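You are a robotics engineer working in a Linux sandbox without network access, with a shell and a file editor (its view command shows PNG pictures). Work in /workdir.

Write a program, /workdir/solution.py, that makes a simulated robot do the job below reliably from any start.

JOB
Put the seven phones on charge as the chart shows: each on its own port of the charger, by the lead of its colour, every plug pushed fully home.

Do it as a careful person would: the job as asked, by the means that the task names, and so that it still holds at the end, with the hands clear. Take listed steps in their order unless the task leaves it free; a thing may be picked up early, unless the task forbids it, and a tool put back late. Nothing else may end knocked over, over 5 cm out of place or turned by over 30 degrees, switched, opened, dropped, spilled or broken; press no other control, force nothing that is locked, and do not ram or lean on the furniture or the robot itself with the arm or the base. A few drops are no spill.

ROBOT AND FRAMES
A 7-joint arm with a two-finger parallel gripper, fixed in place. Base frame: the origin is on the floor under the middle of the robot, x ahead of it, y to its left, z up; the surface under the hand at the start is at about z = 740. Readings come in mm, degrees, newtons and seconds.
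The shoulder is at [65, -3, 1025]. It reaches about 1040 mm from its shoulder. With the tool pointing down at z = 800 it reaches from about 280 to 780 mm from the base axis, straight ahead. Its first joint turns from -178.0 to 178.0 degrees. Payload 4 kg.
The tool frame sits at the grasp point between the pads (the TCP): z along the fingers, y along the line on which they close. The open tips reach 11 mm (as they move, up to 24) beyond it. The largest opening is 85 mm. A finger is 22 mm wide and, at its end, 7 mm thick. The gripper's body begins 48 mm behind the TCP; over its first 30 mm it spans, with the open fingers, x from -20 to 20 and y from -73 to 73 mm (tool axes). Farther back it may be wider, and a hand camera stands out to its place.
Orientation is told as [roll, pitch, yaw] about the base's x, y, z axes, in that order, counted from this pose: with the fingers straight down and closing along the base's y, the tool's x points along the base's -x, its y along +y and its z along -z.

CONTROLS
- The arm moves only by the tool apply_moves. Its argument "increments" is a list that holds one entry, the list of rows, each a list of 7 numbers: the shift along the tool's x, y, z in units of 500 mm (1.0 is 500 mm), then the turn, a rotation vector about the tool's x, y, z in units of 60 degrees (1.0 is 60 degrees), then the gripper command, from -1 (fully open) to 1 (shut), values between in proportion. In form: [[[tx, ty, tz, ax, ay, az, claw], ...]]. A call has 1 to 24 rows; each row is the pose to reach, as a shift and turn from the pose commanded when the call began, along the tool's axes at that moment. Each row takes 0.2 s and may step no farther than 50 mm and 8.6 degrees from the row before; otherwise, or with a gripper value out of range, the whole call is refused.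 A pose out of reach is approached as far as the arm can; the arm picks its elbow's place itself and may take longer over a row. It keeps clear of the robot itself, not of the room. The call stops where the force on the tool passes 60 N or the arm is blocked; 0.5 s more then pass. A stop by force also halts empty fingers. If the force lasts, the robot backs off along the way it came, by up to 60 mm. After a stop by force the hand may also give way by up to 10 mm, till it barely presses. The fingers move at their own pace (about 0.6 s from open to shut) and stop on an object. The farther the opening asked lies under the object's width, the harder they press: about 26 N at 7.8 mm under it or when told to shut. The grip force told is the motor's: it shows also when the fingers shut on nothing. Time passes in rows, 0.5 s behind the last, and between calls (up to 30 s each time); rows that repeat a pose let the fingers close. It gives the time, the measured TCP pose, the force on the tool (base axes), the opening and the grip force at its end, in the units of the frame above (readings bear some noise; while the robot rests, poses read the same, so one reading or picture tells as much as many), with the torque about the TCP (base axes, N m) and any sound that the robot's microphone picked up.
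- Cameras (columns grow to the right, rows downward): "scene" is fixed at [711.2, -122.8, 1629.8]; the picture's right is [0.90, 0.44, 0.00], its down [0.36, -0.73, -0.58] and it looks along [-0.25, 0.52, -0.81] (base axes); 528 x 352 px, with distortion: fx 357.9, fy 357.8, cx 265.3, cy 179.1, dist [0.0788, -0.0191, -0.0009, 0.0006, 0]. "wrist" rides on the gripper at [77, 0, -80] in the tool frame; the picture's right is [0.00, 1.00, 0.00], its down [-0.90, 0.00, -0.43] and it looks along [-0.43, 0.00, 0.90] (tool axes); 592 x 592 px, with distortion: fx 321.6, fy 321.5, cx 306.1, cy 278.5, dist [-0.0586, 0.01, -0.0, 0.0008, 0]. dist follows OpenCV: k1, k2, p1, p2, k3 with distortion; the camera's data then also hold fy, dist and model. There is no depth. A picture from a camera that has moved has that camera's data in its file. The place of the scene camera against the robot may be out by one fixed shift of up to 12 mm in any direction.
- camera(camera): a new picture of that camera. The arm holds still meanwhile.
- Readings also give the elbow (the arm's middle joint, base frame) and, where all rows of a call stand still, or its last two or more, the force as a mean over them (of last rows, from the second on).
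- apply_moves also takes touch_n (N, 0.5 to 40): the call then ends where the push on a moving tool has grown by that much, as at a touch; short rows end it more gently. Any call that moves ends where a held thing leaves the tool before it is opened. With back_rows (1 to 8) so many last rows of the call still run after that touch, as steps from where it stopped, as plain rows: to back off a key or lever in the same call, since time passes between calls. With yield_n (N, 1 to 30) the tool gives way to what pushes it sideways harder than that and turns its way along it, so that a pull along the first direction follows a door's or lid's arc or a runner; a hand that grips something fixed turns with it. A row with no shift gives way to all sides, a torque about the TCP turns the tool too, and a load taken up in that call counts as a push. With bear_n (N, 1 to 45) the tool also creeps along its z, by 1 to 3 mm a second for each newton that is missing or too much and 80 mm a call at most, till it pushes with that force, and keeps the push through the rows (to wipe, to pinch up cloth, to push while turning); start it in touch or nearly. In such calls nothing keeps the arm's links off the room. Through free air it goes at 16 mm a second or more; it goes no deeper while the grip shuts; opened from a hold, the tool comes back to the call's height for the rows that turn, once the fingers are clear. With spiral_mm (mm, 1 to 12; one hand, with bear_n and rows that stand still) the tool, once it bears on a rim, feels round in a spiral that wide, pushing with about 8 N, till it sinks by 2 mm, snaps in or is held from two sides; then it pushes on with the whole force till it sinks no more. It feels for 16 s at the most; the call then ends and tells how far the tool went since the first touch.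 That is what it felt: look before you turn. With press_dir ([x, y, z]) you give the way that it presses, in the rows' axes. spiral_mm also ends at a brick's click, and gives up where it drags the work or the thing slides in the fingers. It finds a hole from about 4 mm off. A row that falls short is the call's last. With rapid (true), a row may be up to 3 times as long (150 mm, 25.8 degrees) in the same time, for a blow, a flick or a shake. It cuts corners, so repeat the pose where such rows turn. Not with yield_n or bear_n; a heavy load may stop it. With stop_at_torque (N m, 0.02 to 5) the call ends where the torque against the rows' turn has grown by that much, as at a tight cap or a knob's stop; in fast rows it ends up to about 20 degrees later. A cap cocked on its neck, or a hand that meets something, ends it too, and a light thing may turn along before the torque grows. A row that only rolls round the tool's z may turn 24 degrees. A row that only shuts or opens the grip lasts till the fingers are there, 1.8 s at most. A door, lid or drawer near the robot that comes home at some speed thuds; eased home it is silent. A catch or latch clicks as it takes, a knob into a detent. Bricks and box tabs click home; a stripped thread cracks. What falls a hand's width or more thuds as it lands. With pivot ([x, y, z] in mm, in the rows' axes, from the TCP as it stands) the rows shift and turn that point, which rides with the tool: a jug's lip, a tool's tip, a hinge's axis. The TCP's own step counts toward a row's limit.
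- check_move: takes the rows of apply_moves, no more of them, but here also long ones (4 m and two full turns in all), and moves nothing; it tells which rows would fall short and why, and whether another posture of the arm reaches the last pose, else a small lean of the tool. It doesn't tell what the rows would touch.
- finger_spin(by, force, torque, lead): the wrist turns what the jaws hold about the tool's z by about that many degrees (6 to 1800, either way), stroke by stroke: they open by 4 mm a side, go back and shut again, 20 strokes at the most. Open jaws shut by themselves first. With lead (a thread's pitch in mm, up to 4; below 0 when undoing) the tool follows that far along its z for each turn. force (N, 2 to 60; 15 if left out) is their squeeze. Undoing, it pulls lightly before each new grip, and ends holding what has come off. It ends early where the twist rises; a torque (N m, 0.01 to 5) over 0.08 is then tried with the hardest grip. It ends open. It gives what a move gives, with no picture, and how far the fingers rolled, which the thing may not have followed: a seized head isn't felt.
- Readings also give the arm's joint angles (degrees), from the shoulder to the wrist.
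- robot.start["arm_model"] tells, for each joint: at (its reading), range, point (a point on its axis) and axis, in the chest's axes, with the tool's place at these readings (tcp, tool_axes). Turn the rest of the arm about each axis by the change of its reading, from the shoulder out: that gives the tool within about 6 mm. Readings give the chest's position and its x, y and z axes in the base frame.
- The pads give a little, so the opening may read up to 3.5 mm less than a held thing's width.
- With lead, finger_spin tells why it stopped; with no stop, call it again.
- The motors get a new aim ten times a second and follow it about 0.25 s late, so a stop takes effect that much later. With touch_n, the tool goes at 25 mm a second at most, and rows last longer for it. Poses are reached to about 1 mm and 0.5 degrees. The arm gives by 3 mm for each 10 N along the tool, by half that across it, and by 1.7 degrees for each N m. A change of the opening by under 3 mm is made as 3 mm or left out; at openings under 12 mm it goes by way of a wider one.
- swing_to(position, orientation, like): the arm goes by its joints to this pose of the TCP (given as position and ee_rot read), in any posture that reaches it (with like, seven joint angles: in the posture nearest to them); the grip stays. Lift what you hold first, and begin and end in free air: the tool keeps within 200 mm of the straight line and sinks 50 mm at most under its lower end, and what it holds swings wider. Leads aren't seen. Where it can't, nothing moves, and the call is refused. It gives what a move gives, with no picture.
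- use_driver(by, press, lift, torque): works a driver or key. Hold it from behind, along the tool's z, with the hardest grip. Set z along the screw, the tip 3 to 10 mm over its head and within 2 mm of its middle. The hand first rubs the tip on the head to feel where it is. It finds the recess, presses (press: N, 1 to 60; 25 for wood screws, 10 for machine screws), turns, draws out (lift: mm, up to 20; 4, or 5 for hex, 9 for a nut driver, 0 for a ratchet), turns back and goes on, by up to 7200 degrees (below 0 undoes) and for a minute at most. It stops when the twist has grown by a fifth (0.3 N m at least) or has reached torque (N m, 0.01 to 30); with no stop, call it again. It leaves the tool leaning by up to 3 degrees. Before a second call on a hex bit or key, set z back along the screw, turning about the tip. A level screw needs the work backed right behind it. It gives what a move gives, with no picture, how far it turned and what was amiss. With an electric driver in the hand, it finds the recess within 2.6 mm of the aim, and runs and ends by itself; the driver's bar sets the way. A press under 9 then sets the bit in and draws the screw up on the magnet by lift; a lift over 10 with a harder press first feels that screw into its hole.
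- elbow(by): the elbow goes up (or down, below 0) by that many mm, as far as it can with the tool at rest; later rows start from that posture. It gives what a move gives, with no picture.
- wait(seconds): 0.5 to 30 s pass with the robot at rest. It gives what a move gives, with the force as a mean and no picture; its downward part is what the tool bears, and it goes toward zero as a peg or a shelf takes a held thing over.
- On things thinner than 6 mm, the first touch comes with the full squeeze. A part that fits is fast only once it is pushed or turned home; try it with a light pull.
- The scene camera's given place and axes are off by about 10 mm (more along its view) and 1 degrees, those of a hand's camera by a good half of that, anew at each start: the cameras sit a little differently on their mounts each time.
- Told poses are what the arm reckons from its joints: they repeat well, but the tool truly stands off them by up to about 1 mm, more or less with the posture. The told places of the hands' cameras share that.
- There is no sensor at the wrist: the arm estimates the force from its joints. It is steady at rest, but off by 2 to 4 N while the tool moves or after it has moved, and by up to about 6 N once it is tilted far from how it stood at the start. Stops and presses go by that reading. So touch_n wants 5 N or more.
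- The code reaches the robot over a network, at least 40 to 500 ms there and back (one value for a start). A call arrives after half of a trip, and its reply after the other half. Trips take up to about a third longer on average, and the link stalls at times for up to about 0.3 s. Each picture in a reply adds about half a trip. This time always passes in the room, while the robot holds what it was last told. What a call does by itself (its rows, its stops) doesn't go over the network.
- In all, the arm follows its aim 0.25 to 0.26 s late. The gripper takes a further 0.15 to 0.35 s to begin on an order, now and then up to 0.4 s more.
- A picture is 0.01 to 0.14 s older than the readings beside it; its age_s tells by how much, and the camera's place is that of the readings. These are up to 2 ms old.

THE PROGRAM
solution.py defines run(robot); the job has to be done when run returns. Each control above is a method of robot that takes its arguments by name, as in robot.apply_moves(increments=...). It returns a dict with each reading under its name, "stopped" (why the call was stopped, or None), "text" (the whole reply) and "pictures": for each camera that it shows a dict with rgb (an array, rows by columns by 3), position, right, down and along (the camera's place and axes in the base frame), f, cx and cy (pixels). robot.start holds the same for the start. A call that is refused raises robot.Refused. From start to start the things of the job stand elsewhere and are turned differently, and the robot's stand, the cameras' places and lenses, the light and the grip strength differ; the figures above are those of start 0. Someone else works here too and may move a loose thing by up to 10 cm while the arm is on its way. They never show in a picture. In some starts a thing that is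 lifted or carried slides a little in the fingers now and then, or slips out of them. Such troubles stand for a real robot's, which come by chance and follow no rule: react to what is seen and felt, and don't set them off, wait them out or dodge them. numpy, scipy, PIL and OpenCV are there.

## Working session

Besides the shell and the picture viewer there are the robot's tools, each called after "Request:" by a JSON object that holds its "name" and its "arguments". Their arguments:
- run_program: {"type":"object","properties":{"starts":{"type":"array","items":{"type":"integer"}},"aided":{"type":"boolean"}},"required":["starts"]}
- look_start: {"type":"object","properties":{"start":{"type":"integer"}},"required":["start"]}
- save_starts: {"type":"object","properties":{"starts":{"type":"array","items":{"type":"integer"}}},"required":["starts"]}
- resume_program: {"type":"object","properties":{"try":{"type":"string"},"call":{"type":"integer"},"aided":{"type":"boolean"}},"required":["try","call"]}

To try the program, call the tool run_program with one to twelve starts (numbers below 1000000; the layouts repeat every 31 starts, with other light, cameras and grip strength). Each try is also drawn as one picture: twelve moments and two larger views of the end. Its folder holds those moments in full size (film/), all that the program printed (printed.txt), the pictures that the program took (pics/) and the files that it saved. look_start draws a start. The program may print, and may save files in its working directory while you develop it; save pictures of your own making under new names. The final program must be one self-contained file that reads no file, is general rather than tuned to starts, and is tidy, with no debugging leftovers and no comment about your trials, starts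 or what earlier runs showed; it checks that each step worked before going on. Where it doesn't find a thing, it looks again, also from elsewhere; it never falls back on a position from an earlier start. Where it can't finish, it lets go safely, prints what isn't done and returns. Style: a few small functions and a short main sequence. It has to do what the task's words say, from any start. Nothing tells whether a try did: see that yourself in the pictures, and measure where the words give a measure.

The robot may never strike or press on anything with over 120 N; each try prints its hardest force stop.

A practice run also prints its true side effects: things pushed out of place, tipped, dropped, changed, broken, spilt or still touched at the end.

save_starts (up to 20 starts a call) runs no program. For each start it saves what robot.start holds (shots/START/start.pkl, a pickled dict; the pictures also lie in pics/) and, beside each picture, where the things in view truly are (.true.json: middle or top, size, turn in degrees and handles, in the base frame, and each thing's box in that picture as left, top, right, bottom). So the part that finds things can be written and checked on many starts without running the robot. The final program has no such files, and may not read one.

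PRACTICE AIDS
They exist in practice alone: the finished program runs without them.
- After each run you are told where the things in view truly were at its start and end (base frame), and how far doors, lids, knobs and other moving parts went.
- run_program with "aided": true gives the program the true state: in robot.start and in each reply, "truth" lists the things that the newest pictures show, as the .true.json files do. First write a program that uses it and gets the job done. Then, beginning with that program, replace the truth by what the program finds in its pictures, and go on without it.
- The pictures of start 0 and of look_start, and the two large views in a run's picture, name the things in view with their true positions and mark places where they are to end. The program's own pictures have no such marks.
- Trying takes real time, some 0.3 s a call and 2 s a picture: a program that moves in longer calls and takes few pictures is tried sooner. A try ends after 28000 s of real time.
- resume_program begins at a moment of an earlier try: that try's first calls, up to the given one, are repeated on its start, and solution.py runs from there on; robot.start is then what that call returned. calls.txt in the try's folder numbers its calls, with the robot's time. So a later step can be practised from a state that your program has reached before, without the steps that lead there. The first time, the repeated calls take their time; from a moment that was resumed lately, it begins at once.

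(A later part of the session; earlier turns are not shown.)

```bash
cd /workdir; cat parts/job.py
```

```text
def wound(yaw, at, side):
    """The yaw as the arm counts it with its last joint wound to this side."""
    return bearing(at) + wrap(yaw - bearing(at)) - (360 if side < 0 else 0)


def reachable(at, angles):
    wrist = at + 309.5 * turn(*angles)[:, 2]
    span = np.linalg.norm(wrist - SHOULDER)
    swivel = np.degrees(np.arccos(np.clip((314 ** 2 + span ** 2 - 421 ** 2) / (628 * span), -1, 1)))
    return span < 724 and abs(angles[0] - bearing(wrist) + 180) < 172 + min(0.9 * swivel, 40)


def look_down(arm, target, distance):
    """A picture of a place, from as steeply above as the arm reaches."""
    side = arm.side()
    for pitch in range(10, -45, -5):
        angles = (wound(bearing(target) - 12 * side, target, side), pitch, 0)
        at = target - turn(*angles) @ DOWN @ (CAMERA_AT + distance * CAMERA_AXES[:, 2])
        if np.linalg.norm(at + 309.5 * turn(*angles)[:, 2] - SHOULDER) < 700:
            break
    return arm.look_at(target, distance, angles)


def table_views(arm, station, x=-110, shift=0):
    return [look_down(arm, spot(station, x, y + shift, 0), 320) for y in (420, 170, -80, -330)]


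def station_guesses(arm):
    anywhere = lattice((450, 200, 20), (450, 700, 90), (20, 20, 5))
    yield spot_station(View(arm.robot.start["pictures"]["scene"]), anywhere)[0]
    for heading in (45, 0, 90, -45):
        yield spot_station(look_down(arm, np.array([*(SHOULDER + turn(heading) @ [600, 0, 0])[:2], TABLE]), 480), anywhere)[0]


def find_station(arm):
    """The station's pose (x, y, yaw) and views of the table before it; also calibrates the hand camera."""
    for station in station_guesses(arm):
        side = arm.side()
        for _ in range(3):
            guess, target = station, spot(station, -30, 30, 0)
            views = [arm.look_at(target, 430, (wound(station[2] - 15 * side, target, side), 0, 0))]
            station, score = spot_station(views[0], lattice(guess, (160, 160, 12), (10, 10, 3)))
            log("coarse", guess, station, score)
            if np.linalg.norm(station - guess) < 60:
                break
        if score < 0.6:
            continue
        for target, distance, yaw, pitch, roll in (((-20, 60, 40), 220, -60, -10, 10), ((0, 0, 45), 170, -30, -25, 0),
                                                   ((0, 0, 45), 200, -5, -10, 15), ((0, -20, 45), 190, -15, -15, -10)):
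            target = spot(station, *np.multiply(target, (1, side, 1)))
            views.append(arm.look_at(target, distance, (wound(station[2] + yaw * side, target, side), pitch, roll * side)))
        views += table_views(arm, station)
        arm.mount, support = fit_mount(views)
        station, score = fit_charger(views[1:5], station)
        log("station", station, score, arm.mount, support)
        if score > 0.2 and support > 30:
            return station, views[5:]
    return None, []


def behind_seated(job, view, plug):
    sockets = [socket(job.station, end) for end in job.seated if end.colour == plug.end.colour]
    return any(np.linalg.norm(np.cross(plug.at - view.at, at - view.at)) < 14 * np.linalg.norm(plug.at - view.at) for at in sockets)


def note_plugs(job, views, colour):
    """Notes where the views show this lead's plugs lying; returns the ends that were seen."""
    found = [plug for view in views for plug in find_plugs(view, job.station, colour)
             if plug.score > 0.68 and not behind_seated(job, view, plug)]
    found.sort(key=lambda plug: -plug.score)
    found = [a for k, a in enumerate(found) if all(np.linalg.norm(a.at - b.at) > 14 for b in found[:k])]
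    log(" seen", colour, [(p.end.kind, local(job.station, p.at)[:2], round(wrap(p.yaw - job.station[2])), round(float(p.score), 2), round(float(p.wideness), 2)) for p in found])
    ends = [end for end in ENDS if end.colour == colour]
    loose = [end for end in ends if end not in job.seated]
    if len(found) > 1 and (len(loose) == 2 or found[1].score > 0.9):
        found = sorted(found[:2], key=lambda plug: plug.wideness)
    else:
        ends = sorted(loose, key=lambda end: unlikeness(job, found[0], end))[:1] if found else []
    for end, plug in zip(ends, found):
        job.lying[end] = plug._replace(end=end)
        job.seated.discard(end)
    return ends


def unlikeness(job, plug, end):
    distance = np.linalg.norm(job.lying[end].at - plug.at) if end in job.lying else 60
    return min(distance, 60) / 200 + plug.wideness * (-1 if end.kind == "wide" else 1)


def survey(job, views=None):
    """Finds the plugs that are not home, if need be by looking again from other places."""
    job.lying.clear()
    for x, shift in ((-110, 0), (-170, 90), (-50, -90)):
        missing = {end.colour for end in ENDS if end not in job.seated and end not in job.lying}
        views = missing and (views or table_views(job.arm, job.station, x, shift))
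        for colour in missing:
            note_plugs(job, views, colour)
        views = None


def check_sockets(job):
    """Looks at every socket and notes which plugs are home."""
    job.seated.clear()
    views = {y: look_down(job.arm, spot(job.station, 5, y, PORT_Z), 200) for y in (350, 186, 0, -186, -300)}
    for end in ENDS:
        y = local(job.station, socket(job.station, end))[1]
        score, out = fit_seated(views[min(views, key=lambda aim: abs(aim - y))], job.station, end)
        log(" socket", *end, round(float(score), 2), out)
        if score > 0.35:
            job.seated.add(end)


def lane(end):
    """The y of the plug's own strip of the table, over which no other lead hangs before the plug's turn."""
    k = COLOURS.index(end.colour)
    if end.kind != "wide":
        return BAY_Y[k]
    return BAY_Y[k] - 41 * np.sign(BAY_Y[k]) if abs(BAY_Y[k]) > 150 else PORT_Y[k]


def tips(at, angles):
    return at - FINGER_TIP * turn(*angles)[:, 2]


def overhang(angles):
    """How far the fingertips' lowest corner lies under their middle."""
    return 11 * abs(np.sin(np.radians(angles[1]))) + 18 * abs(np.sin(np.radians(angles[2])))


def grip_pose(plug, side, skew, pitch, roll):
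    length, width, _ = KINDS[plug.end.kind]
    angles = np.array([wound(plug.yaw + skew, plug.at, side), pitch, roll], float)
    at = plug.at + turn(plug.yaw) @ [-3, 0, max(4.0, 1 + overhang(angles)) - 4.5] + FINGER_TIP * turn(*angles)[:, 2]
    return Grip(at, angles, width + 8 + length * abs(np.sin(np.radians(skew))))


def carried(plug, grip, at, yaw):
    """The hand's pose that brings the gripped plug to a new place and yaw."""
    return at + turn(yaw - plug.yaw) @ (grip.at - plug.at), grip.angles + [wrap(yaw - plug.yaw), 0, 0]


def hand_clear(station, at, angles, opening):
    """Whether the hand keeps off the charger and the racks."""
    parts = [(11, 7, -24), (8, 13, -17), (14, 20, 14), (14, 31, 28), (20, 13, 20), (20, 60, 48)]
    points = np.array([(a * x, b * (y + opening / 2), z) for x, y, z in parts for a in (-1, 1) for b in (-1, 1)])
    x, y, z = local(station, at + points @ turn(*angles).T).T
    return not np.any(((x > -3) & (np.abs(y) < 102) & (z < 71)) | ((x > -8) & (np.abs(y - 41) < 400) & (z < 50)))


def plan_grip(job, plug, target, ways):
    """The first of these ways (skew, pitch, roll) to grip the plug with which it can be taken to the target."""
    for way, side in itertools.product(ways, (job.arm.side(), -job.arm.side())):
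        grip = grip_pose(plug, side, *way)
        if (reachable(grip.at + 40 * UP, grip.angles) and reachable(*carried(plug, grip, target, job.station[2]))
                and hand_clear(job.station, *grip)):
            return grip
    return None


def plugging_grip(job, plug):
    ways = [(0, pitch, 0) for pitch in ([0] if plug.end.kind == "wide" else [0, -10, -15, -20, -25, -30])]
    return plan_grip(job, plug, socket(job.station, plug.end) + turn(job.station[2]) @ [12, 0, 10], ways)


def resting_place(job, plug):
    """The place in the plug's lane nearest to the station from which it can be plugged in."""
    for x in range(-60, -200, -10):
        if plugging_grip(job, plug._replace(at=spot(job.station, x + 10, lane(plug.end), 4.5), yaw=job.station[2])):
            break
    return spot(job.station, x, lane(plug.end), 4.5)


def moving_grip(job, plug):
    ways = itertools.product((0, 15, -15, 30, -30, 180), (0, -10, -20, -25, -30, -35), (0, 8, -8))
    ways = sorted(ways, key=lambda way: min(abs(way[0]), 40) + abs(way[1]) + 3 * abs(way[2]))
    return plan_grip(job, plug, resting_place(job, plug) + 40 * UP, ways)


def settle(arm, at, within, **options):
    """Moves, then takes up what the hand stayed short."""
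    arm.move(at, **options)
    for _ in range(2):
        miss = at - arm.measured()
        if within < np.abs(miss).max() < 3:
            arm.move(arm.at + 0.6 * miss)


def hover(arm, grip):
    at = grip.at + 70 * UP
    while not reachable(at, grip.angles) and np.linalg.norm(at - grip.at) < 150:
        at = at - 10 * turn(bearing(at))[:, 0]
    if abs(grip.angles[0] - arm.angles[0]) > 100:
        middle = (at + arm.at) / 2
        middle = middle + turn(bearing(middle))[:, 0] * min(0, 520 - np.linalg.norm((middle - SHOULDER)[:2]))
        middle[2] = TABLE + 190
        arm.move(middle, (arm.angles[0], 0, 0))
        arm.move(middle, (grip.angles[0], 0, 0))
    arm.move(at, grip.angles, opening=85, hold=1)
    return arm.look()


def way_in(job, view, plug, grip):
    """The shift from the grip at which the shut fingers can come down without meeting a hanging cable."""
    colours = {end.colour for end in job.seated}
    if not colours:
        return np.zeros(3)
    axes = turn(grip.angles[0])
    shifts = np.array([shift for shift in lattice((0, 0, 0), (30, 28, 0), (5, 4, 1)) @ axes.T
                       if hand_clear(job.station, grip.at + shift, grip.angles, 0)])
    column = tips(*grip[:2]) + lattice((0, 0, 21), (14, 10, 12), (2, 1, 6)) @ axes.T
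    cables = view.sample(strand_share(view, job.station, plug, colours), column + shifts[:, None]).mean(1)
    cost = cables + 0.001 * np.linalg.norm(shifts, axis=1)
    log(" way", shifts[cost.argmin()] @ axes, round(float(cables[np.linalg.norm(shifts, axis=1).argmin()]), 3), round(float(cables[cost.argmin()]), 3))
    return shifts[cost.argmin()]


def holds(arm):
    return arm.reply["gripper_width"] > 8


def let_go(arm, opening):
    arm.move(opening=opening, hold=2)
    arm.move([*arm.at[:2], TABLE + 105], step=12)


def pick(arm, plug, grip, aside):
    """Comes down shut beside any cable over the plug, brushes it away and takes the plug. Returns the grip or None."""
    over = grip.at + UP * (TABLE + 12 + overhang(grip.angles) - tips(*grip[:2])[2])
    arm.move(opening=0)
    arm.move(over + aside + 35 * UP, grip.angles, step=20)
    arm.move(over + aside, step=7, touch_n=10)
    if aside.any():
        arm.move(over, step=5, touch_n=10)
    arm.move(opening=grip.opening)
    settle(arm, grip.at, 0.8, step=4, touch_n=8)
    log(" down", arm.measured() - grip.at, arm.reply["wrist_force"])
    if np.linalg.norm(arm.measured() - grip.at) < 4:
        arm.move(opening=0, hold=3)
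        log(" shut", arm.measured() - grip.at, arm.reply["gripper_width"], arm.reply["grip_force"])
        if KINDS[plug.end.kind][1] - 1.2 < arm.reply["gripper_width"] < grip.opening - 6.5:
            return grip._replace(at=arm.measured())
    let_go(arm, grip.opening)
    return None


def set_down(job, plug, grip):
    """Lays the held plug in its lane. Returns whether it was still held there."""
    arm, rest = job.arm, resting_place(job, plug)
    at, angles = carried(plug, grip, rest, job.station[2])
    if holds(arm) and arm.move(at + 55 * UP, angles, step=20):
        arm.move(at + 0.5 * UP, step=6, touch_n=8)
    held = holds(arm)
    log(" set down", held, arm.measured() - at)
    job.lying[plug.end] = plug._replace(at=np.array([*tips(arm.at, arm.angles)[:2], rest[2]]), yaw=job.station[2])
    let_go(arm, grip.opening)
    return held


def insert(job, plug, grip):
    """Takes the held plug to its socket and pushes it home. Returns whether it snapped in."""
    arm, axes, (_, width, tip) = job.arm, turn(job.station[2]), KINDS[plug.end.kind]
    home, angles = carried(plug, grip, socket(job.station, plug.end), job.station[2])

    def note(tag):
        log(" ", tag, (arm.measured() - home) @ axes, arm.reply["wrist_force"] @ axes, arm.reply["gripper_width"], "snap" * ("snap" in arm.reply["text"]), (arm.reply["stopped"] or "")[:60])

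    def depth():
        return (arm.measured() - home) @ axes[:, 0]

    if not (arm.move(home + axes @ [-tip - 14, 0, 22], angles, step=20) and holds(arm)):
        return False
    arm.move(home + axes @ [-tip - 14, 0, 1], step=5, touch_n=8)
    _NOTE.update(grip=tuple(grip), plug=(tuple(plug.end), *plug[1:]))
    arm.look()
    settle(arm, home + axes @ [-tip - 2, 0, 0.5], 0.6, step=3, touch_n=8)
    note("lined")
    if not holds(arm):
        return False
    arm.move(arm.at + axes @ [tip + 10, 0, 0], step=2, touch_n=12)
    note("tried")
    heard = arm.reply["text"]
    if holds(arm) and depth() < 2.5 - tip:
        arm.move(hold=2, bear_n=15, spiral_mm=4, press_dir=list(axes[:, 0] @ turn(*arm.angles) @ DOWN))
        note("felt")
        log(arm.reply["text"])
        heard += arm.reply["text"]
        arm.sync()
    if holds(arm) and depth() > 2.5 - tip:
        arm.move(arm.at + axes @ [18 - min(depth(), 0), 0, 0], step=2, touch_n=22)
        note("pushed")
        heard += arm.reply["text"]
    if "snap" in heard and depth() > -3:
        arm.move(arm.at + axes[:, 0] * ((arm.measured() - arm.at) @ axes[:, 0] + 1), step=5)
        let_go(arm, width + 5)
        return True
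    arm.move(home + axes @ [-tip - 14, 0, 1], step=3)
    arm.move(arm.at + 20 * UP, step=10)
    return False


def bring(job, end, to_socket):
    """Takes a plug to its socket, or else to its lane; looks at it afresh before each try."""
    arm = job.arm
    for _ in range(12):
        plug = job.lying.get(end)
        grip = plug and (to_socket and plugging_grip(job, plug) or moving_grip(job, plug))
        log("bring", *end, to_socket, grip and grip.angles)
        if not grip:
            return
        _NOTE.update(plug=(tuple(plug.end), *plug[1:]), grip=tuple(grip))
        view = hover(arm, grip)
        if end not in note_plugs(job, [view], end.colour):
            survey(job)
            continue
        plug, before = job.lying[end], plug
        if not to_socket and abs(local(job.station, plug.at)[1] - lane(end)) < 16 and plugging_grip(job, plug):
            return
        straight = to_socket and plugging_grip(job, plug)
        grip = straight or moving_grip(job, plug)
        if not grip or np.linalg.norm(plug.at - before.at) > 15 or np.linalg.norm(grip.angles - arm.angles) > 20:
            continue
        grip = pick(arm, plug, grip, way_in(job, view, plug, grip))
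        if not grip:
            continue
        arm.move(arm.at + 55 * UP, step=15)
        if straight and holds(arm) and insert(job, plug, grip):
            job.seated.add(end)
            del job.lying[end]
            return
        if set_down(job, plug, grip) and not to_socket:
            return


def spread_out(job):
    """Plugs in the phones and lays the other plugs in their lanes, in an order in which no lead crosses a lying plug."""
    def rank(end):
        leftward = local(job.station, job.lying[end].at)[1] < lane(end)
        return (0, -lane(end)) if leftward else (1, lane(end))

    for end in sorted(job.lying, key=rank):
        bring(job, end, end.kind != "wide" or abs(lane(end)) < 100)


def plug_in(job):
    for end in sorted(job.lying, key=lambda end: (lane(end) < 0, abs(lane(end)))):
        bring(job, end, True)


def run(robot):
    arm = Arm(robot)
    station, views = find_station(arm)
    if station is None:
        print("Not done: the charger was not found.")
        return
    job = Job(arm, station, {}, set())
    _NOTE.update(station=station, mount=arm.mount)
    survey(job, views)
    spread_out(job)
    for _ in range(3):
        plug_in(job)
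        check_sockets(job)
        if len(job.seated) == len(ENDS):
            break
        survey(job)
    for end in ENDS:
        if end not in job.seated:
            print(f"Not done: the {end.kind} {end.colour} plug is not home.")
```

```bash
cd /workdir; cat parts/plugs.py; cat parts/dev.py; cat ls.py uv.py
```

```text
def colour_share(view, table, colour):
    """For each pixel, how much it looks like a lead of this colour (0 to 1); table is the table's own colour."""
    ratio = (cv2.GaussianBlur(view.rgb.astype(np.float32), (0, 0), 0.6) + 8) / (table + 8)
    tint = ratio / ratio.mean(2, keepdims=True) - 1
    if colour == "black":
        share = np.clip((0.72 - ratio.max(2)) / 0.3, 0, 1) * np.clip(2.5 - 5 * np.linalg.norm(tint, axis=2), 0, 1)
    elif colour == "white":
        cool = tint[..., 2] - tint[..., 0]
        share = np.clip(cool / 0.2 - 0.25, 0, 1) * np.clip(4 - 5 * cool, 0, 1) * np.clip(ratio[..., :2].min(2) / 0.25 - 2.8, 0, 1)
    else:
        wanted = np.array(TINTS[colour])
        along = tint @ wanted / (wanted @ wanted)
        aside = np.linalg.norm(tint - along[..., None] * wanted, axis=2) / np.linalg.norm(wanted)
        share = np.clip(along / 0.6 - 0.25, 0, 1) * np.clip(2.5 - aside / (0.04 + 0.1 * np.abs(along)), 0, 1)
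    return share.astype(np.float32)


def plug_match(view, share, end, centres, axes, gap):
    """How well a plug's outline at each pose (body centres, axes) parts the colour from its surroundings."""
    length, width, _ = KINDS[end.kind]
    lowest = 2.5 if end.colour == "white" else -4.5
    edges = [(x * length, s * width / 2, 0, s) for x in np.linspace(-0.42, 0.42, 8) for s in (-1, 1)]
    edges += [(length / 2, y * width, 1, 0) for y in np.linspace(-0.4, 0.4, 6)]
    edges += [(-length / 2, y * width, -1, 0) for y in (-0.42, -0.36, 0.36, 0.42)]
    edges = np.array(edges)
    camera = np.einsum("nij,ni->nj", axes, view.at - centres)
    facing = ((camera[:, None, :2] - edges[:, :2]) * edges[:, 2:]).sum(2) > 0
    rim = np.concatenate([np.broadcast_to(edges[:, :2], (*facing.shape, 2)), np.where(facing, lowest, 4.5)[..., None]], 2)
    outward = np.c_[edges[:, 2:], np.zeros(len(edges))] * gap
    stub = np.array([(length / 2 + x, 0, 0) for x in (6, 9, 12, 15)])

    def mean(points):
        return view.sample(share, centres[:, None] + points @ axes.transpose(0, 2, 1)).mean(1)

    return mean(rim - outward) - mean(rim + outward) + 0.3 * (mean(-stub) - mean(stub))


def fit_lying(view, share, end, x, y):
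    """The best (score, x, y, yaw) of a plug that lies on the table near x, y."""
    best, blur = (x, y, 0), max(1, np.linalg.norm(view.at - [x, y, TABLE]) / 220)
    for span, step, gap in (((7.5, 7.5, 180), (2.5, 2.5, 15), 2.5), ((3, 3, 12), (1, 1, 3), 1.5), ((1, 1, 4), (0.25, 0.25, 1), blur)):
        poses = lattice(best, span, step)
        axes = Rotation.from_euler("z", poses[:, 2:], degrees=True).as_matrix()
        scores = plug_match(view, share, end, np.c_[poses[:, :2], np.full(len(poses), TABLE + 4.5)], axes, gap)
        best = poses[scores.argmax()]
    return scores.max(), *best


def table_grid(view, station):
    """Base points 1 mm apart on the table round the station's front, and which of them are in sight."""
    grid = lattice((-115, 40, 4.5), (180, 600, 0), (1, 1, 1))
    free = (grid[:, 0] < -10) | (np.abs(grid[:, 1] - 41) > 420)
    points = place(station, grid).reshape(1201, 361, 3)
    return points, view.sees(points) & free.reshape(1201, 361)


def table_colour(view, station):
    points, seen = table_grid(view, station)
    return np.median(view.sample(view.rgb, points)[seen], 0)


def find_plugs(view, station, colour):
    """What looks like this lead's plugs on the table near the camera."""
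    points, seen = table_grid(view, station)
    share = colour_share(view, table_colour(view, station), colour)
    near = np.linalg.norm(points - view.at, axis=2) < view.at[2] - TABLE + 170
    mass = cv2.GaussianBlur(view.sample(share, points) * (seen & near), (0, 0), 4)
    found = []
    while mass.max() > 0.4 and len(found) < 8:
        point = points.reshape(-1, 3)[mass.argmax()]
        mass[np.linalg.norm(points - point, axis=2) < 18] = 0
        fits = {kind: fit_lying(view, share, End(colour, kind), *point[:2]) for kind in ("wide", PHONE_KIND[colour])}
        kind = max(fits, key=fits.get)
        score, x, y, yaw = fits[kind]
        wideness = fits["wide"][0] - fits[PHONE_KIND[colour]][0]
        found.append(Plug(End(colour, kind), np.array([x, y, TABLE + 4.5]), yaw, score, wideness))
    return found


def socket(station, end):
    """Where the plug's body has its middle when the plug is home."""
    y = (PORT_Y if end.kind == "wide" else BAY_Y)[COLOURS.index(end.colour)]
    return spot(station, -KINDS[end.kind][0] / 2, y, PORT_Z)


def fit_seated(view, station, end):
    """How well a plug shows at its socket, and how far (mm) it stands out from home."""
    shifts, axes = lattice((-5, 0, 0), (9, 2, 0), (0.25, 0.5, 1)), turn(station[2])
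    share = colour_share(view, table_colour(view, station), end.colour)
    scores = plug_match(view, share, end, socket(station, end) + shifts @ axes.T, np.tile(axes, (len(shifts), 1, 1)), 1)
    return scores.max(), -shifts[scores.argmax(), 0]


def blank(view, image, points):
    cv2.fillConvexPoly(image, cv2.convexHull(view.project(points).round().astype(np.int32)), 0)


def strand_share(view, station, plug, colours):
    """For each pixel, how much it looks like a cable of these colours, leaving out this plug and the station."""
    table, (length, width, _) = table_colour(view, station), KINDS[plug.end.kind]
    share = np.max([colour_share(view, table, colour) for colour in colours], 0)
    for centre, size in (((0, 0, 0), (length / 2 + 1.5, width / 2 + 1.5, 5)), ((-20, 0, 0), (12, 4, 4))):
        blank(view, share, plug.at + lattice(centre, size, size) @ turn(plug.yaw).T)
    blank(view, share, place(station, lattice((40, local(station, plug.at)[1], 0), (48, 120, 0), (96, 240, 1)))[0])
    return share


import pickle as _pk, time as _tm
class _Spy:
    def __init__(s, robot):
        s.r=robot; s.start=robot.start; s.Refused=robot.Refused; s.last=robot.start; s.n=0; s.k=0; s.tag=''
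    def apply_moves(s, **kw):
        r=s.r.apply_moves(**kw); s.last=r; s.n+=1
        skip=('t:','position','ee_rot','wrist_','grip','joint','elbow','chest')
        ex=[l for l in r['text'].split('\n') if l.strip() and not l.startswith(skip)]
        open('moves.txt','a').write(f"{s.n} t{r['t']} n{len(kw['increments'][0])} {r['position']} {r['ee_rot']} F{r['wrist_force']} T{r['wrist_torque']} w{r['gripper_width']} g{r['grip_force']} J{r['joint angles']} {ex} { {k:v for k,v in kw.items() if k!='increments'} }\n")
        return r
    def camera(s, camera):
        r=s.r.camera(camera=camera); s.n+=1
        import inspect
        tag='/'.join(f.function for f in inspect.stack()[1:5][::-1] if f.function not in ('look','run','_run'))
        p=dict(r['pictures'][camera]); p['rgb']=cv2.imencode('.png',p['rgb'])[1].tobytes()
        _pk.dump(dict(k=s.k,call=s.n,tag=tag,pic=p,last={k:v for k,v in s.last.items() if k not in('pictures','arm_model')},truth=r.get('truth'),note=dict(_NOTE)),open('views.pkl','ab'))
        open('moves.txt','a').write(f"{s.n} PIC {s.k} {tag}\n"); s.k+=1
        return r
    def __getattr__(s, name):
        f=getattr(s.r,name)
        def g(**kw):
            r=f(**kw); s.n+=1; open('moves.txt','a').write(f"{s.n} {name} {r['text'][:400]!r}\n"); return r
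        return g
_NOTE={}
_run=run
def run(robot):
    np.set_printoptions(precision=2,suppress=True,linewidth=200)
    _run(_Spy(robot))
def log(*a): open("log.txt","a").write(" ".join(map(str,a))+"\n"); open('moves.txt','a').write('# '+' '.join(map(str,a))+'\n')
import sys,re
from uv import rundir
# compact log: one line per attempt, with picture numbers
L=open(rundir(sys.argv[1])+'/moves.txt').read().split('\n'); out=[];cur=''
a,b=(int(sys.argv[2]),int(sys.argv[3])) if len(sys.argv)>3 else (0,10**6)
short=lambda s:re.sub(r'\s+',' ',re.sub(r'(\.\d)\d+',r'\1',s)).replace('[ ','[').replace(' ]',']')
n=0
for l in L:
    m=re.match(r'(\d+) PIC (\d+) (.*)',l)
    if m: n=int(m[1]); cur+=f' P{m[2]}'; continue
    m=re.match(r'(\d+) t',l)
    if m:
        n=int(m[1])
        if 'out of reach' in l: cur+=' !reach'
        if 'thud' in l: cur+=' !thud'
        if 'left' in l or 'slip' in l: cur+=' !slip'
        continue
    if not l.startswith('#'): continue
    l=l[2:]; w=l.split()
    if not w: continue
    if w[0]=='bring': out.append((n,cur)); cur=f'{n} {w[1]} {w[2]} {"plug" if w[3]=="True" else "park"} '+short(' '.join(w[4:])).replace('. ',' ').replace('.]',']')
    elif w[0]=='seen':
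        f=re.findall(r"\('(\w+)', array\(\[\s*(\S+?)\s*,\s*(\S+?)\s*\]\), (\S+), (\S+), (\S+)\)",l)
        cur+=' {'+w[1][:2]+' '+';'.join(f'{k[0]} {float(x):.0f},{float(y):.0f},{yaw} {s}' for k,x,y,yaw,s,wd in f[:3])+'}'
    elif w[0]=='way':
        v=re.findall(r'-?\d+\.\d*',l)
        if float(v[-2])>0.005: cur+=f' way({float(v[0]):.0f},{float(v[1]):.0f} {v[-2]}>{v[-1]})'
    elif w[0]=='down':
        v=list(map(float,re.findall(r'-?\d+\.\d*',l)))
        if max(map(abs,v[:3]))>1.5: cur+=f' DOWN{v[:3]}'
    elif w[0]=='shut': cur+=f' w{w[-2]}'
    elif w[0] in('lined','tried','pushed','felt'):
        v=list(map(float,re.findall(r'-?\d+\.\d*',l)))
        if w[0]=='lined':
            if max(abs(v[1]),abs(v[2]-.5))>1: cur+=f' L{v[:3]}'
        else: cur+=f' {w[0][0].upper()}{v[0]:.1f}'+('*' if 'snap' in l else '')+(f'(w{v[6]})' if v[6]<8 else '')
    elif w[0]=='set': cur+=' SET' if w[2]=='True' else ' LOST'
    elif w[0]=='socket':
        if w[1]=='white' and w[2]=='small': out.append((n,cur)); cur=f'{n} CHECK'
        cur+=f' {w[1][:2]}{w[2][0]} {w[3]}/{w[4]}'
    elif w[0] in('coarse','station'): cur+=' '+short(l)
out.append((n,cur))
for n,c in out:
    if a<=n<=b: print(c[:330])
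import pickle,glob,cv2,numpy as np,sys
def views(run):
    out=[]
    with open(run+'/views.pkl','rb') as f:
        while True:
            try: d=pickle.load(f)
            except EOFError: return out
            d['pic']['rgb']=cv2.imdecode(np.frombuffer(d['pic']['rgb'],np.uint8),1); out.append(d)
def rundir(n): return sorted(glob.glob("/workdir/runs/%03d_start%s"%(int(str(n).split(":")[0]),(str(n).split(":")+["*"])[1])))[0]
def tile(ims,cols,out='v/a.png'):
    ims=list(ims)
    while len(ims)%cols: ims.append(ims[0]*0)
    cv2.imwrite(out,np.vstack([np.hstack(ims[r:r+cols]) for r in range(0,len(ims),cols)]))
def show(d,crop=(0,592,0,592),S=1.,g=0.75,label=None):
    im=d['pic']['rgb'][:,:,::-1]
    if im.shape[0]==592: im=cv2.flip(im,-1)[crop[2]:crop[3],crop[0]:crop[1]]
    im=cv2.resize((255*(im/255.)**g).astype(np.uint8),(int((crop[1]-crop[0])*S),int((crop[3]-crop[2])*S)),interpolation=cv2.INTER_CUBIC if S>1 else cv2.INTER_AREA)
    return cv2.putText(im,label or f"{d['k']} {d['tag'][-28:]}",(4,14),0,0.45,(0,255,255),1)
if __name__=='__main__':
    V=views(rundir(sys.argv[1])); ids=eval(sys.argv[2]) if len(sys.argv)>2 else range(len(V))
    kw=eval('dict(%s)'%(sys.argv[3] if len(sys.argv)>3 else 'S=0.66')); cols=kw.pop('cols',4)
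    tile([show(V[i],**kw) for i in ids if i<len(V)],cols)
```

```bash
cd /workdir; grep -n "" runs/012_start12/moves.txt | sed -n '/^[0-9]*:36 /,/^[0-9]*:52 /p' | cut -c1-420; echo; python ls.py 12:12 0 140 | cut -c1-250
```

```text
52:36 t59.2 n3 [268.6, 690.9, 800.2] [0.0, -9.6, 45.3] F[-0.8, 0.9, 1.9] T[-0.41, 0.09, -0.11] w19.6 g0.0 J[67.9, 66.3, -23.2, 44.1, 28.8, 65.4, 138.3] ['mean force: [-1.14, 0.67, 1.49]'] {}
53:37 t60.6 n4 [269.7, 690.8, 846.9] [-0.3, -10.0, 45.3] F[1.1, 0.3, 0.3] T[-0.18, 0.18, 0.01] w19.6 g0.0 J[68.2, 63.5, -23.7, 41.4, 28.4, 70.4, 139.5] [] {}
54:# bring red wide False [78.  0.  0.]
55:38 t62.5 n6 [222.7, 547.7, 836.9] [-0.2, -1.0, 77.7] F[1.3, 0.2, 0.2] T[-0.19, 0.38, 0.12] w85.1 g0.0 J[55.8, 51.1, -34.7, 76.1, 30.8, 61.1, 162.9] [] {}
56:39 PIC 11 spread_out/bring/hover
57:#  seen red [('wide', array([-99.87, 226.46]), 2, 1.06, 0.13)]
58:# bring red wide False [47.  0.  0.]
59:40 t64.7 n6 [265.2, 570.0, 837.1] [0.3, -0.8, 47.0] F[0.5, 1.4, 0.6] T[-0.34, 0.09, 0.12] w85.1 g0.1 J[57.2, 53.6, -27.9, 66.9, 24.9, 64.2, 141.3] [] {}
60:41 PIC 12 spread_out/bring/hover
61:#  seen red [('wide', array([-100.,  227.]), 1, 1.23, 0.32)]
62:#  way [0. 0. 0.] 0.0 0.0
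63:42 t67.4 n1 [265.1, 569.8, 836.9] [0.3, -0.8, 47.1] F[0.4, 1.3, 0.6] T[-0.34, 0.07, 0.12] w0.0 g27.0 J[57.2, 53.6, -28.0, 67.0, 24.9, 64.2, 141.3] ['mean force: [0.45, 1.24, 0.74]'] {}
64:43 t68.4 n2 [265.1, 570.1, 810.6] [0.3, -0.9, 46.2] F[1.6, 0.2, 2.4] T[-0.05, 0.33, 0.17] w0.0 g27.4 J[57.4, 55.4, -27.2, 68.5, 25.7, 60.9, 139.7] [] {}
65:44 t70.4 n6 [265.0, 570.7, 774.9] [0.3, -0.9, 45.7] F[1.3, 1.0, -0.3] T[-0.12, 0.36, 0.16] w0.0 g26.9 J[58.3, 58.0, -24.9, 69.6, 25.4, 56.7, 139.3] [] {'touch_n': 10}
66:45 t71.6 n1 [265.2, 570.6, 775.6] [0.3, -0.9, 45.7] F[1.1, 1.0, -0.2] T[-0.19, 0.47, 0.0] w24.1 g0.0 J[58.3, 57.9, -25.0, 69.6, 25.4, 56.8, 139.3] ['mean force: [1.11, 0.93, -0.15]'] {}
67:46 t73.1 n3 [264.9, 570.6, 771.7] [0.3, -0.9, 45.7] F[0.8, 1.0, 1.8] T[-0.34, 0.31, 0.25] w24.1 g0.4 J[58.4, 58.2, -24.9, 69.6, 25.6, 56.5, 139.1] ["stopped in row 3: the force on the tool changed by as much as was asked; the commanded pose now lies on the row's line, as far along as the tool got"] {'touch_n': 8}
68:#  down [ 0.15 -0.08  3.79] [0.8, 1.0, 1.8]
69:47 t74.9 n4 [264.9, 570.6, 771.9] [0.3, -0.9, 45.7] F[0.6, 1.4, 1.3] T[-0.34, 0.24, 0.1] w0.0 g27.4 J[58.4, 58.2, -24.9, 69.6, 25.6, 56.5, 139.1] ['mean force: [0.8, 1.17, 1.47]'] {}
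70:#  shut [ 0.15 -0.08  3.99] 0.0 27.4
71:48 t76.5 n3 [264.9, 570.6, 771.3] [0.3, -0.9, 45.7] F[0.3, 0.3, 0.6] T[-0.05, 0.35, 0.12] w24.1 g0.1 J[58.4, 58.3, -24.9, 69.6, 25.6, 56.5, 139.1] ['mean force: [0.52, 0.72, 1.02]'] {}
72:49 t78.5 n7 [266.0, 570.6, 845.4] [0.3, -0.9, 45.7] F[0.8, 0.2, 0.6] T[-0.03, 0.2, -0.08] w24.1 g0.0 J[57.6, 52.9, -27.2, 66.4, 23.9, 64.9, 140.6] [] {}
73:# bring red wide False [46.  0.  0.]
74:50 t79.9 n2 [265.1, 570.7, 837.7] [0.1, 0.2, 46.1] F[0.0, -0.1, 0.3] T[-0.15, 0.04, 0.16] w84.7 g0.1 J[57.7, 54.2, -27.3, 65.3, 23.9, 65.9, 141.3] [] {}
75:51 PIC 13 spread_out/bring/hover
76:#  seen red [('wide', array([-94.35, 225.35]), -2, 1.21, 0.3)]
77:#  way [0. 0. 0.] 0.0 0.0
78:52 t82.1 n1 [265.2, 570.8, 837.9] [0.1, 0.2, 46.1] F[0.1, -0.1, 0.1] T[-0.16, 0.03, 0.16] w0.0 g27.8 J[57.7, 54.1, -27.3, 65.3, 23.9, 65.9, 141.3] ['mean force: [0.07, -0.08, 0.24]'] {}

 P0 coarse [506. 440. 45.] [500. 479. 44.5] 0.8 P1 P2 P3 P4 P5 P6 P7 P8 station [498. 484.4 45.1] 0.4 [-4.0 1.4 8.6 -0.4 0.2 0.2] 455 {wh w -81,372,34 1.12;s -104,410,34 1.11} {ye w -85,169,2 1.18;r -85,213,2 1.06} {bl w -167,-266,-38 1.22;s -179,-29
18 red small plug [78 -10 0] P9 {re w -146,243,33 1.12;s -168,280,31 1.12} w13.7 P10 T-2.2 P2.4*
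37 red wide park [78 0 0] P11 {re w -100,226,2 1.06}
39 red wide park [47 0 0] P12 {re w -100,227,1 1.23} DOWN[0.15, -0.08, 3.79] w0.0
49 red wide park [46 0 0] P13 {re w -94,225,-2 1.21} DOWN[0.38, 0.3, 4.15]
58 red wide park [43 0 0] P14 {re w -94,225,-2 1.22} DOWN[-0.24, 0.22, 3.76] w0.0
68 red wide park [43 0 0] P15 {re w -93,224,-3 1.22} DOWN[-0.45, 0.16, 3.99]
77 red wide park [42 0 0] P16 {re w -93,224,-4 1.22} DOWN[-0.27, -0.27, 3.95] w0.0
87 red wide park [41 0 0] P17 {re w -92,225,-3 1.22} DOWN[-0.04, 0.35, 3.55] w0.0
97 red wide park [42 0 0] P18 {re w -91,224,-4 1.2} DOWN[-0.08, 0.29, 4.16]
106 red wide park [41 0 0] P19 {re w -90,224,-4 1.23} DOWN[0.27, -0.12, 4.04]
115 red wide park [41 0 0] P20 {re w -91,224,-4 1.23} DOWN[0.05, 0.46, 3.75] w0.0
125 red wide park [41 0 0] P21 {re w -90,219,-8 1.21} DOWN[-0.28, 0.23, 3.59] w0.0
```

```bash
cd /workdir; python ls.py 12:25 0 300 | cut -c1-250;  sed -n '/^240 /,/^258 /p' runs/012_start25/moves.txt | cut -c1-420
```

```text
 P0 coarse [317. 606. 44.] [434. 546. 44.] 0.8 P1 coarse [434. 546. 44.] [444. 530. 45.] 0.8 P2 P3 P4 P5 P6 P7 P8 P9 station [427.5 554.4 45.1] 0.6 [12.3 -1.2 -10.2 -0.0 -0.4 0.4] 315 {re w -145,267,-21 1.26;s -129,308,-20 1.08} {or s -96,-69,7 1.21;
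20 red small plug [25 -15 0] P10 {re w -145,267,-20 1.15;s -129,308,-20 1.13} w13.4 P11 T-5.5 F1.9* !reach P2.4 !reach
41 red wide park [25 0 0] P12 {re w -131,242,-61 1.14}
43 red wide park [-16 0 0] P13 {re w -131,242,-62 1.25} w16.3 SET
57 yellow round plug [69 -10 0] P14 {ye w -74,122,21 1.18;r -88,164,23 1.07} w11.2 P15 T-2.9 P1.3*
76 yellow wide park [66 0 0] P16 {ye w -40,119,16 1.08}
78 yellow wide park [61 0 0] P17 {ye w -40,119,15 1.14} w16.3 SET
91 blue small plug [26 0 0] P18 {bl w -141,-24,-46 1.19;s -113,59,-48 0.83}
93 blue small plug [-3 0 0] P19 {bl s -115,57,-48 1.16} w13.4 P20 T-2.2 P1.6*
114 blue wide plug [-1 0 0] P21 {bl w -139,-24,-63 1.2} w16.3 P22 T-3.6 P1.4*
134 orange wide plug [52 0 0] P23 {or w -96,-69,7 1.21;s -89,-112,9 1.1} w16.3 P24 T-4.8 P0.5*
156 black wide park [54 0 0] P25 {bl w -154,-269,8 1.1;s -147,-312,9 0.98}
158 black small plug [-306 0 0] P26 {bl w -154,-269,10 0.93;w -148,-314,8 0.83} w13.4 P27 T-3.3 P0.6*
183 green round plug [-306 0 0] P28 {gr r -94,-221,10 1.11;w -101,-178,9 1.06} way(0,12 0.103>0.004) w10.9 P29 T-3.4 P0.6*
203 green wide park [-306 0 0] P30 {gr w -87,-164,32 1.11}
205 green wide park [-283 0 0] P31 {gr w -86,-164,31 1.17} way(-0,4 0.035>0.002) w16.3 SET
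221 orange small plug [-306 0 0] P32 {or s -79,-115,-31 0.96}
223 orange small plug [14 0 0] P33 {or s -79,-116,-29 1.2} w13.4 P34 T-5.8 F-1.6 P2.1*
247 white wide park [36 -10 0] P35 {wh w -142,378,-5 1.16;s -135,423,-8 1.03} way(-0,4 0.013>0.007) DOWN[-10.18, 5.23, 13.51]
257 white wide park [40 -10 0] P36 {wh w -142,378,-6 1.16;s -135,424,-7 0.94} way(-0,4 0.014>0.006) DOWN[-10.54, 4.39, 12.77]
267 white wide park [39 -10 0] P37 {wh w -142,378,-6 1.17;s -135,424,-7 0.96} way(-0,4 0.016>0.005) DOWN[-10.35, 4.48, 12.49]
277 white wide park [39 -10 0] P38 {wh w -142,378,-6 1.16;s -135,424,-7 0.97} way(-0,4 0.013>0.001) DOWN[-9.91, 4.87, 12.54]
287 white wide park [39 -10 0] P39 {wh w -142,378,-5 1.16;s -135,424,-7 0.93} way(-0,4 0.014>0.007) DOWN[-10.13, 4.75, 12.37]
240 t363.2 n4 [513.7, 437.0, 803.9] [0.2, -0.5, 45.2] F[0.1, -0.5, 0.1] T[-0.03, -0.04, 0.09] w13.4 g38.9 J[24.7, 65.2, -49.5, 60.5, 46.5, 71.6, 156.4] [] {'touch_n': 8}
241 t364.0 n1 [513.7, 436.8, 803.2] [0.2, -0.5, 45.2] F[0.0, 0.5, 0.5] T[-0.17, -0.04, 0.13] w13.4 g39.0 J[24.7, 65.3, -49.5, 60.6, 46.6, 71.5, 156.3] [] {}
#   lined [-9.74 -0.33  0.81] [0.35 0.35 0.5 ] 13.4  
242 t365.8 n9 [516.4, 439.7, 803.3] [0.2, -0.1, 45.3] F[0.4, -0.3, -0.5] T[-0.07, 0.04, 0.08] w13.4 g38.5 J[25.4, 65.9, -49.4, 58.5, 46.3, 72.8, 157.3] ["stopped in row 6: the force on the tool changed by as much as was asked; the commanded pose now lies on the row's line, as far along as the tool got"] {'touch_n': 12}
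#   tried [-5.78 -0.2   0.91] [ 0.07 -0.5  -0.5 ] 13.4  stopped in row 6: the force on the tool changed by as much a
243 t383.0 n3 [519.2, 442.8, 802.8] [2.9, 0.2, 44.3] F[2.0, -14.0, -2.8] T[-0.47, -0.12, -0.03] w13.4 g38.8 J[24.6, 66.8, -49.8, 56.8, 44.1, 72.9, 158.8] ['mean force: [-5.24, -5.38, 0.22]', 'the tool went since the first touch: [2.0, 1.9, 1.0]'] {'bear_n': 15, 'spiral_mm': 4, 'press_dir': [np.float64(-0.9999923845803574), np.float64(-0.003496722444794819), np.float64(0.0017331224523851397)]}
#   felt [-1.6   0.01  0.41] [ -8.51 -11.3   -2.8 ] 13.4  
# t: 383.0
position: [519.2, 442.8, 802.8]
ee_rot: [2.9, 0.2, 44.3]
wrist_force: [2.0, -14.0, -2.8]
mean force: [-5.24, -5.38, 0.22]
wrist_torque: [-0.47, -0.12, -0.03]
gripper_width: 13.4
grip_force: 38.8
joint angles: [24.6, 66.8, -49.8, 56.8, 44.1, 72.9, 158.8]
elbow: [413.0, 153.0, 1195.0]
joints allow a turn about the tool's z of: [360.0, -20.0]
the tool went since the first touch: [2.0, 1.9, 1.0]
chest position: [0.1, -0.3, 1024.9]
chest axes: [[1.0, 0.0, -0.0001], [0.0, 1.0, 0.0003], [0.0001, -0.0003, 1.0]]
244 t385.5 n10 [521.6, 445.6, 803.7] [2.6, 2.8, 44.9] F[-11.2, -26.5, 1.2] T[-0.51, 0.02, 0.12] w13.4 g38.8 J[26.8, 68.8, -49.7, 50.5, 43.6, 78.2, 161.5] ['heard: snap'] {'touch_n': 22}
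#   pushed [2.07 0.28 1.31] [-26.68 -10.77   1.2 ] 13.4 snap 
245 t386.7 n3 [520.9, 444.6, 803.1] [2.9, 0.4, 44.5] F[-2.0, -18.3, -1.4] T[-0.45, -0.11, 0.05] w13.4 g38.3 J[25.1, 67.2, -49.6, 55.4, 43.8, 73.7, 159.6] [] {}
246 t388.7 n3 [521.0, 444.9, 803.3] [2.9, 0.5, 44.4] F[0.5, 0.2, 0.7] T[-0.04, -0.11, 0.04] w19.2 g0.1 J[25.1, 67.1, -49.5, 55.3, 43.7, 73.7, 159.6] ['mean force: [0.19, -0.39, 0.24]'] {}
247 t390.1 n4 [516.7, 456.7, 850.7] [4.2, -0.6, 45.3] F[0.1, 0.1, -1.4] T[-0.05, 0.0, 0.12] w19.2 g0.0 J[25.7, 64.2, -51.2, 52.7, 41.7, 77.5, 161.3] [] {}
# bring white wide False [ 36. -10.   0.]
248 t393.6 n14 [41.1, 722.7, 851.7] [1.5, -10.6, 36.6] F[0.5, 0.6, -0.7] T[-0.14, 0.02, 0.1] w85.1 g0.0 J[85.2, 67.7, -39.5, 36.1, 46.1, 78.7, 107.7] [] {}
249 PIC 35 spread_out/bring/hover
#  seen white [('wide', array([-141.53,  377.53]), -5, 1.16, 0.33), ('small', array([-134.95,  423.47]), -8, 1.03, -0.24)]
#  way [-0.  4.  0.] 0.013 0.007
250 t396.6 n1 [41.4, 722.6, 851.8] [1.5, -10.6, 36.6] F[0.3, 0.6, -0.7] T[-0.14, -0.01, 0.1] w0.0 g28.9 J[85.2, 67.6, -39.6, 36.3, 46.1, 78.6, 107.7] ['mean force: [0.35, 0.61, -0.72]'] {}
251 t397.5 n2 [41.5, 724.2, 825.7] [1.4, -10.5, 40.8] F[0.0, -0.4, 1.1] T[-0.07, 0.04, 0.1] w0.0 g28.6 J[84.2, 68.9, -39.7, 38.9, 46.8, 75.0, 110.6] [] {}
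252 t399.5 n6 [41.3, 724.4, 791.3] [1.4, -10.6, 40.7] F[-1.2, 0.9, 1.4] T[-0.21, -0.12, 0.03] w0.0 g29.2 J[84.0, 71.0, -38.8, 40.8, 47.4, 71.4, 109.2] [] {'touch_n': 10}
253 t400.3 n1 [43.4, 721.5, 791.3] [1.4, -10.6, 40.7] F[-1.3, 0.6, 0.3] T[-0.14, -0.2, 0.01] w0.0 g29.1 J[83.5, 70.5, -38.8, 42.2, 47.4, 70.8, 108.8] [] {'touch_n': 10}
254 t401.5 n1 [43.4, 721.5, 791.3] [1.4, -10.6, 40.7] F[-1.4, 0.6, 0.3] T[-0.14, -0.21, 0.03] w24.0 g0.1 J[83.5, 70.5, -38.8, 42.2, 47.4, 70.8, 108.8] ['mean force: [-1.45, 0.56, 0.26]'] {}
255 t402.6 n3 [43.6, 722.3, 781.7] [1.4, -10.6, 40.8] F[0.1, 0.4, 1.4] T[-0.14, 0.08, 0.03] w24.0 g0.1 J[83.6, 71.2, -38.5, 42.3, 47.6, 70.0, 108.6] [] {'touch_n': 8}
#  down [-10.18   5.23  13.51] [0.1, 0.4, 1.4]
256 t403.8 n3 [43.8, 722.3, 781.6] [1.4, -10.6, 40.7] F[0.2, 0.4, 1.5] T[-0.15, 0.08, 0.04] w24.0 g0.0 J[83.5, 71.2, -38.5, 42.4, 47.6, 69.9, 108.6] ['mean force: [0.16, 0.42, 1.43]'] {}
257 t405.8 n7 [43.8, 720.2, 859.2] [1.5, -10.6, 40.8] F[1.1, 0.9, -0.7] T[-0.17, 0.11, 0.06] w24.0 g0.0 J[84.2, 66.2, -39.5, 38.3, 45.2, 77.6, 111.7] [] {}
# bring white wide False [ 40. -10.   0.]
258 t407.2 n2 [43.7, 720.2, 851.2] [1.1, -10.6, 40.8] F[0.2, 1.4, -0.2] T[-0.21, 0.05, -0.01] w85.1 g0.1 J[84.4, 66.9, -39.1, 38.3, 45.4, 77.2, 111.5] [] {}
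```

```bash
cd /workdir; python uv.py 12:12 "[9,10,11,12,13,14,20,21]" "crop=(100,500,60,460),S=1.0,cols=4"; python ls.py 12:12 125 700 | cut -c1-150 | awk 'NR%3==0' | head -40
```

```text
135 red wide park [37 0 0] P22 {re w -89,219,-8 1.21} DOWN[0.16, 0.13, 3.78] w0.0
157 yellow round plug [28 0 0] P25 {ye w -85,170,0 1.22;r -75,200,-18 1.12} way(-0,-4 0.029>0.0) DOWN[0.17, 0.5, 4.31]
188 yellow round plug [27 0 0] P28 {ye w -85,170,-1 1.22;r -75,199,-18 1.12} way(-0,-4 0.03>0.0) DOWN[-0.15, 0.92, 3.67] w0.0
219 yellow round plug [25 0 0] P31 {ye w -85,169,-1 1.21;r -74,198,-20 1.14} way(0,-4 0.027>0.0) DOWN[-0.28, 0.81, 4.11]
249 yellow round plug [25 0 0] P34 {ye w -85,170,-1 1.22;r -74,198,-20 1.12} way(0,-4 0.03>0.0) DOWN[0.06, 1.02, 3.79] w0.0
293 black small plug [-348 0 0] P38 {bl s -180,-296,-33 1.23;w -167,-266,-38 1.22} w13.7 P39 T-3.8 P0.1*
342 green round plug [-291 0 0] P46 {gr w -83,-149,26 1.1;r -64,-184,34 1.07} w11.1 P47 T-4.1 P0.0*
393 orange wide plug [-331 0 0] P51 {or w -35,-9,18 1.24}
419 blue wide plug [-3 0 0] P55 {bl w -110,21,-47 1.22} w16.3 P56 T-3.6 P1.9*
481 white small plug [45.1 -15 0] P60 {wh s -57,393,1 1.11;w -26,359,18 1.03} w13.7 P61 T-2.6 P1.6*
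523 yellow wide plug [20 0 0] P64 {ye w -63,182,-25 1.04;r -67,201,-35 1.03} way(0,-4 0.028>0.003) DOWN[0.45, -0.26, 3.31] w0.0
555 yellow wide plug [24 0 0] P67 {ye w -62,183,-22 1.03;r -66,201,-34 1.02} way(0,-4 0.033>0.004) DOWN[0.42, 0.56, 3.17] w0.0
588 yellow wide plug [24 0 0] P70 {ye w -62,185,-20 1.03;r -65,203,-33 1.0} way(-0,-4 0.027>0.007) DOWN[0.74, 0.68, 3.56] w0.0
621 yellow wide plug [27 0 0] P73 {ye w -61,187,-18 1.01;r -64,205,-31 0.99} way(-5,-8 0.036>0.003) DOWN[0.18, 0.09, 3.82] w0.0
653 yellow round plug [16 0 0] P76 {ye w -60,188,-19 1.0;r -63,205,-24 0.9} way(10,12 0.077>0.011) DOWN[0.64, 0.57, 4.41]
683 yellow round plug [20 0 0] P79 {ye w -60,187,-18 1.0;r -63,205,-31 0.92;r -76,210,161 0.69} way(-5,-24 0.087>0.004) DOWN[0.18, 0.19, 4.08]
```

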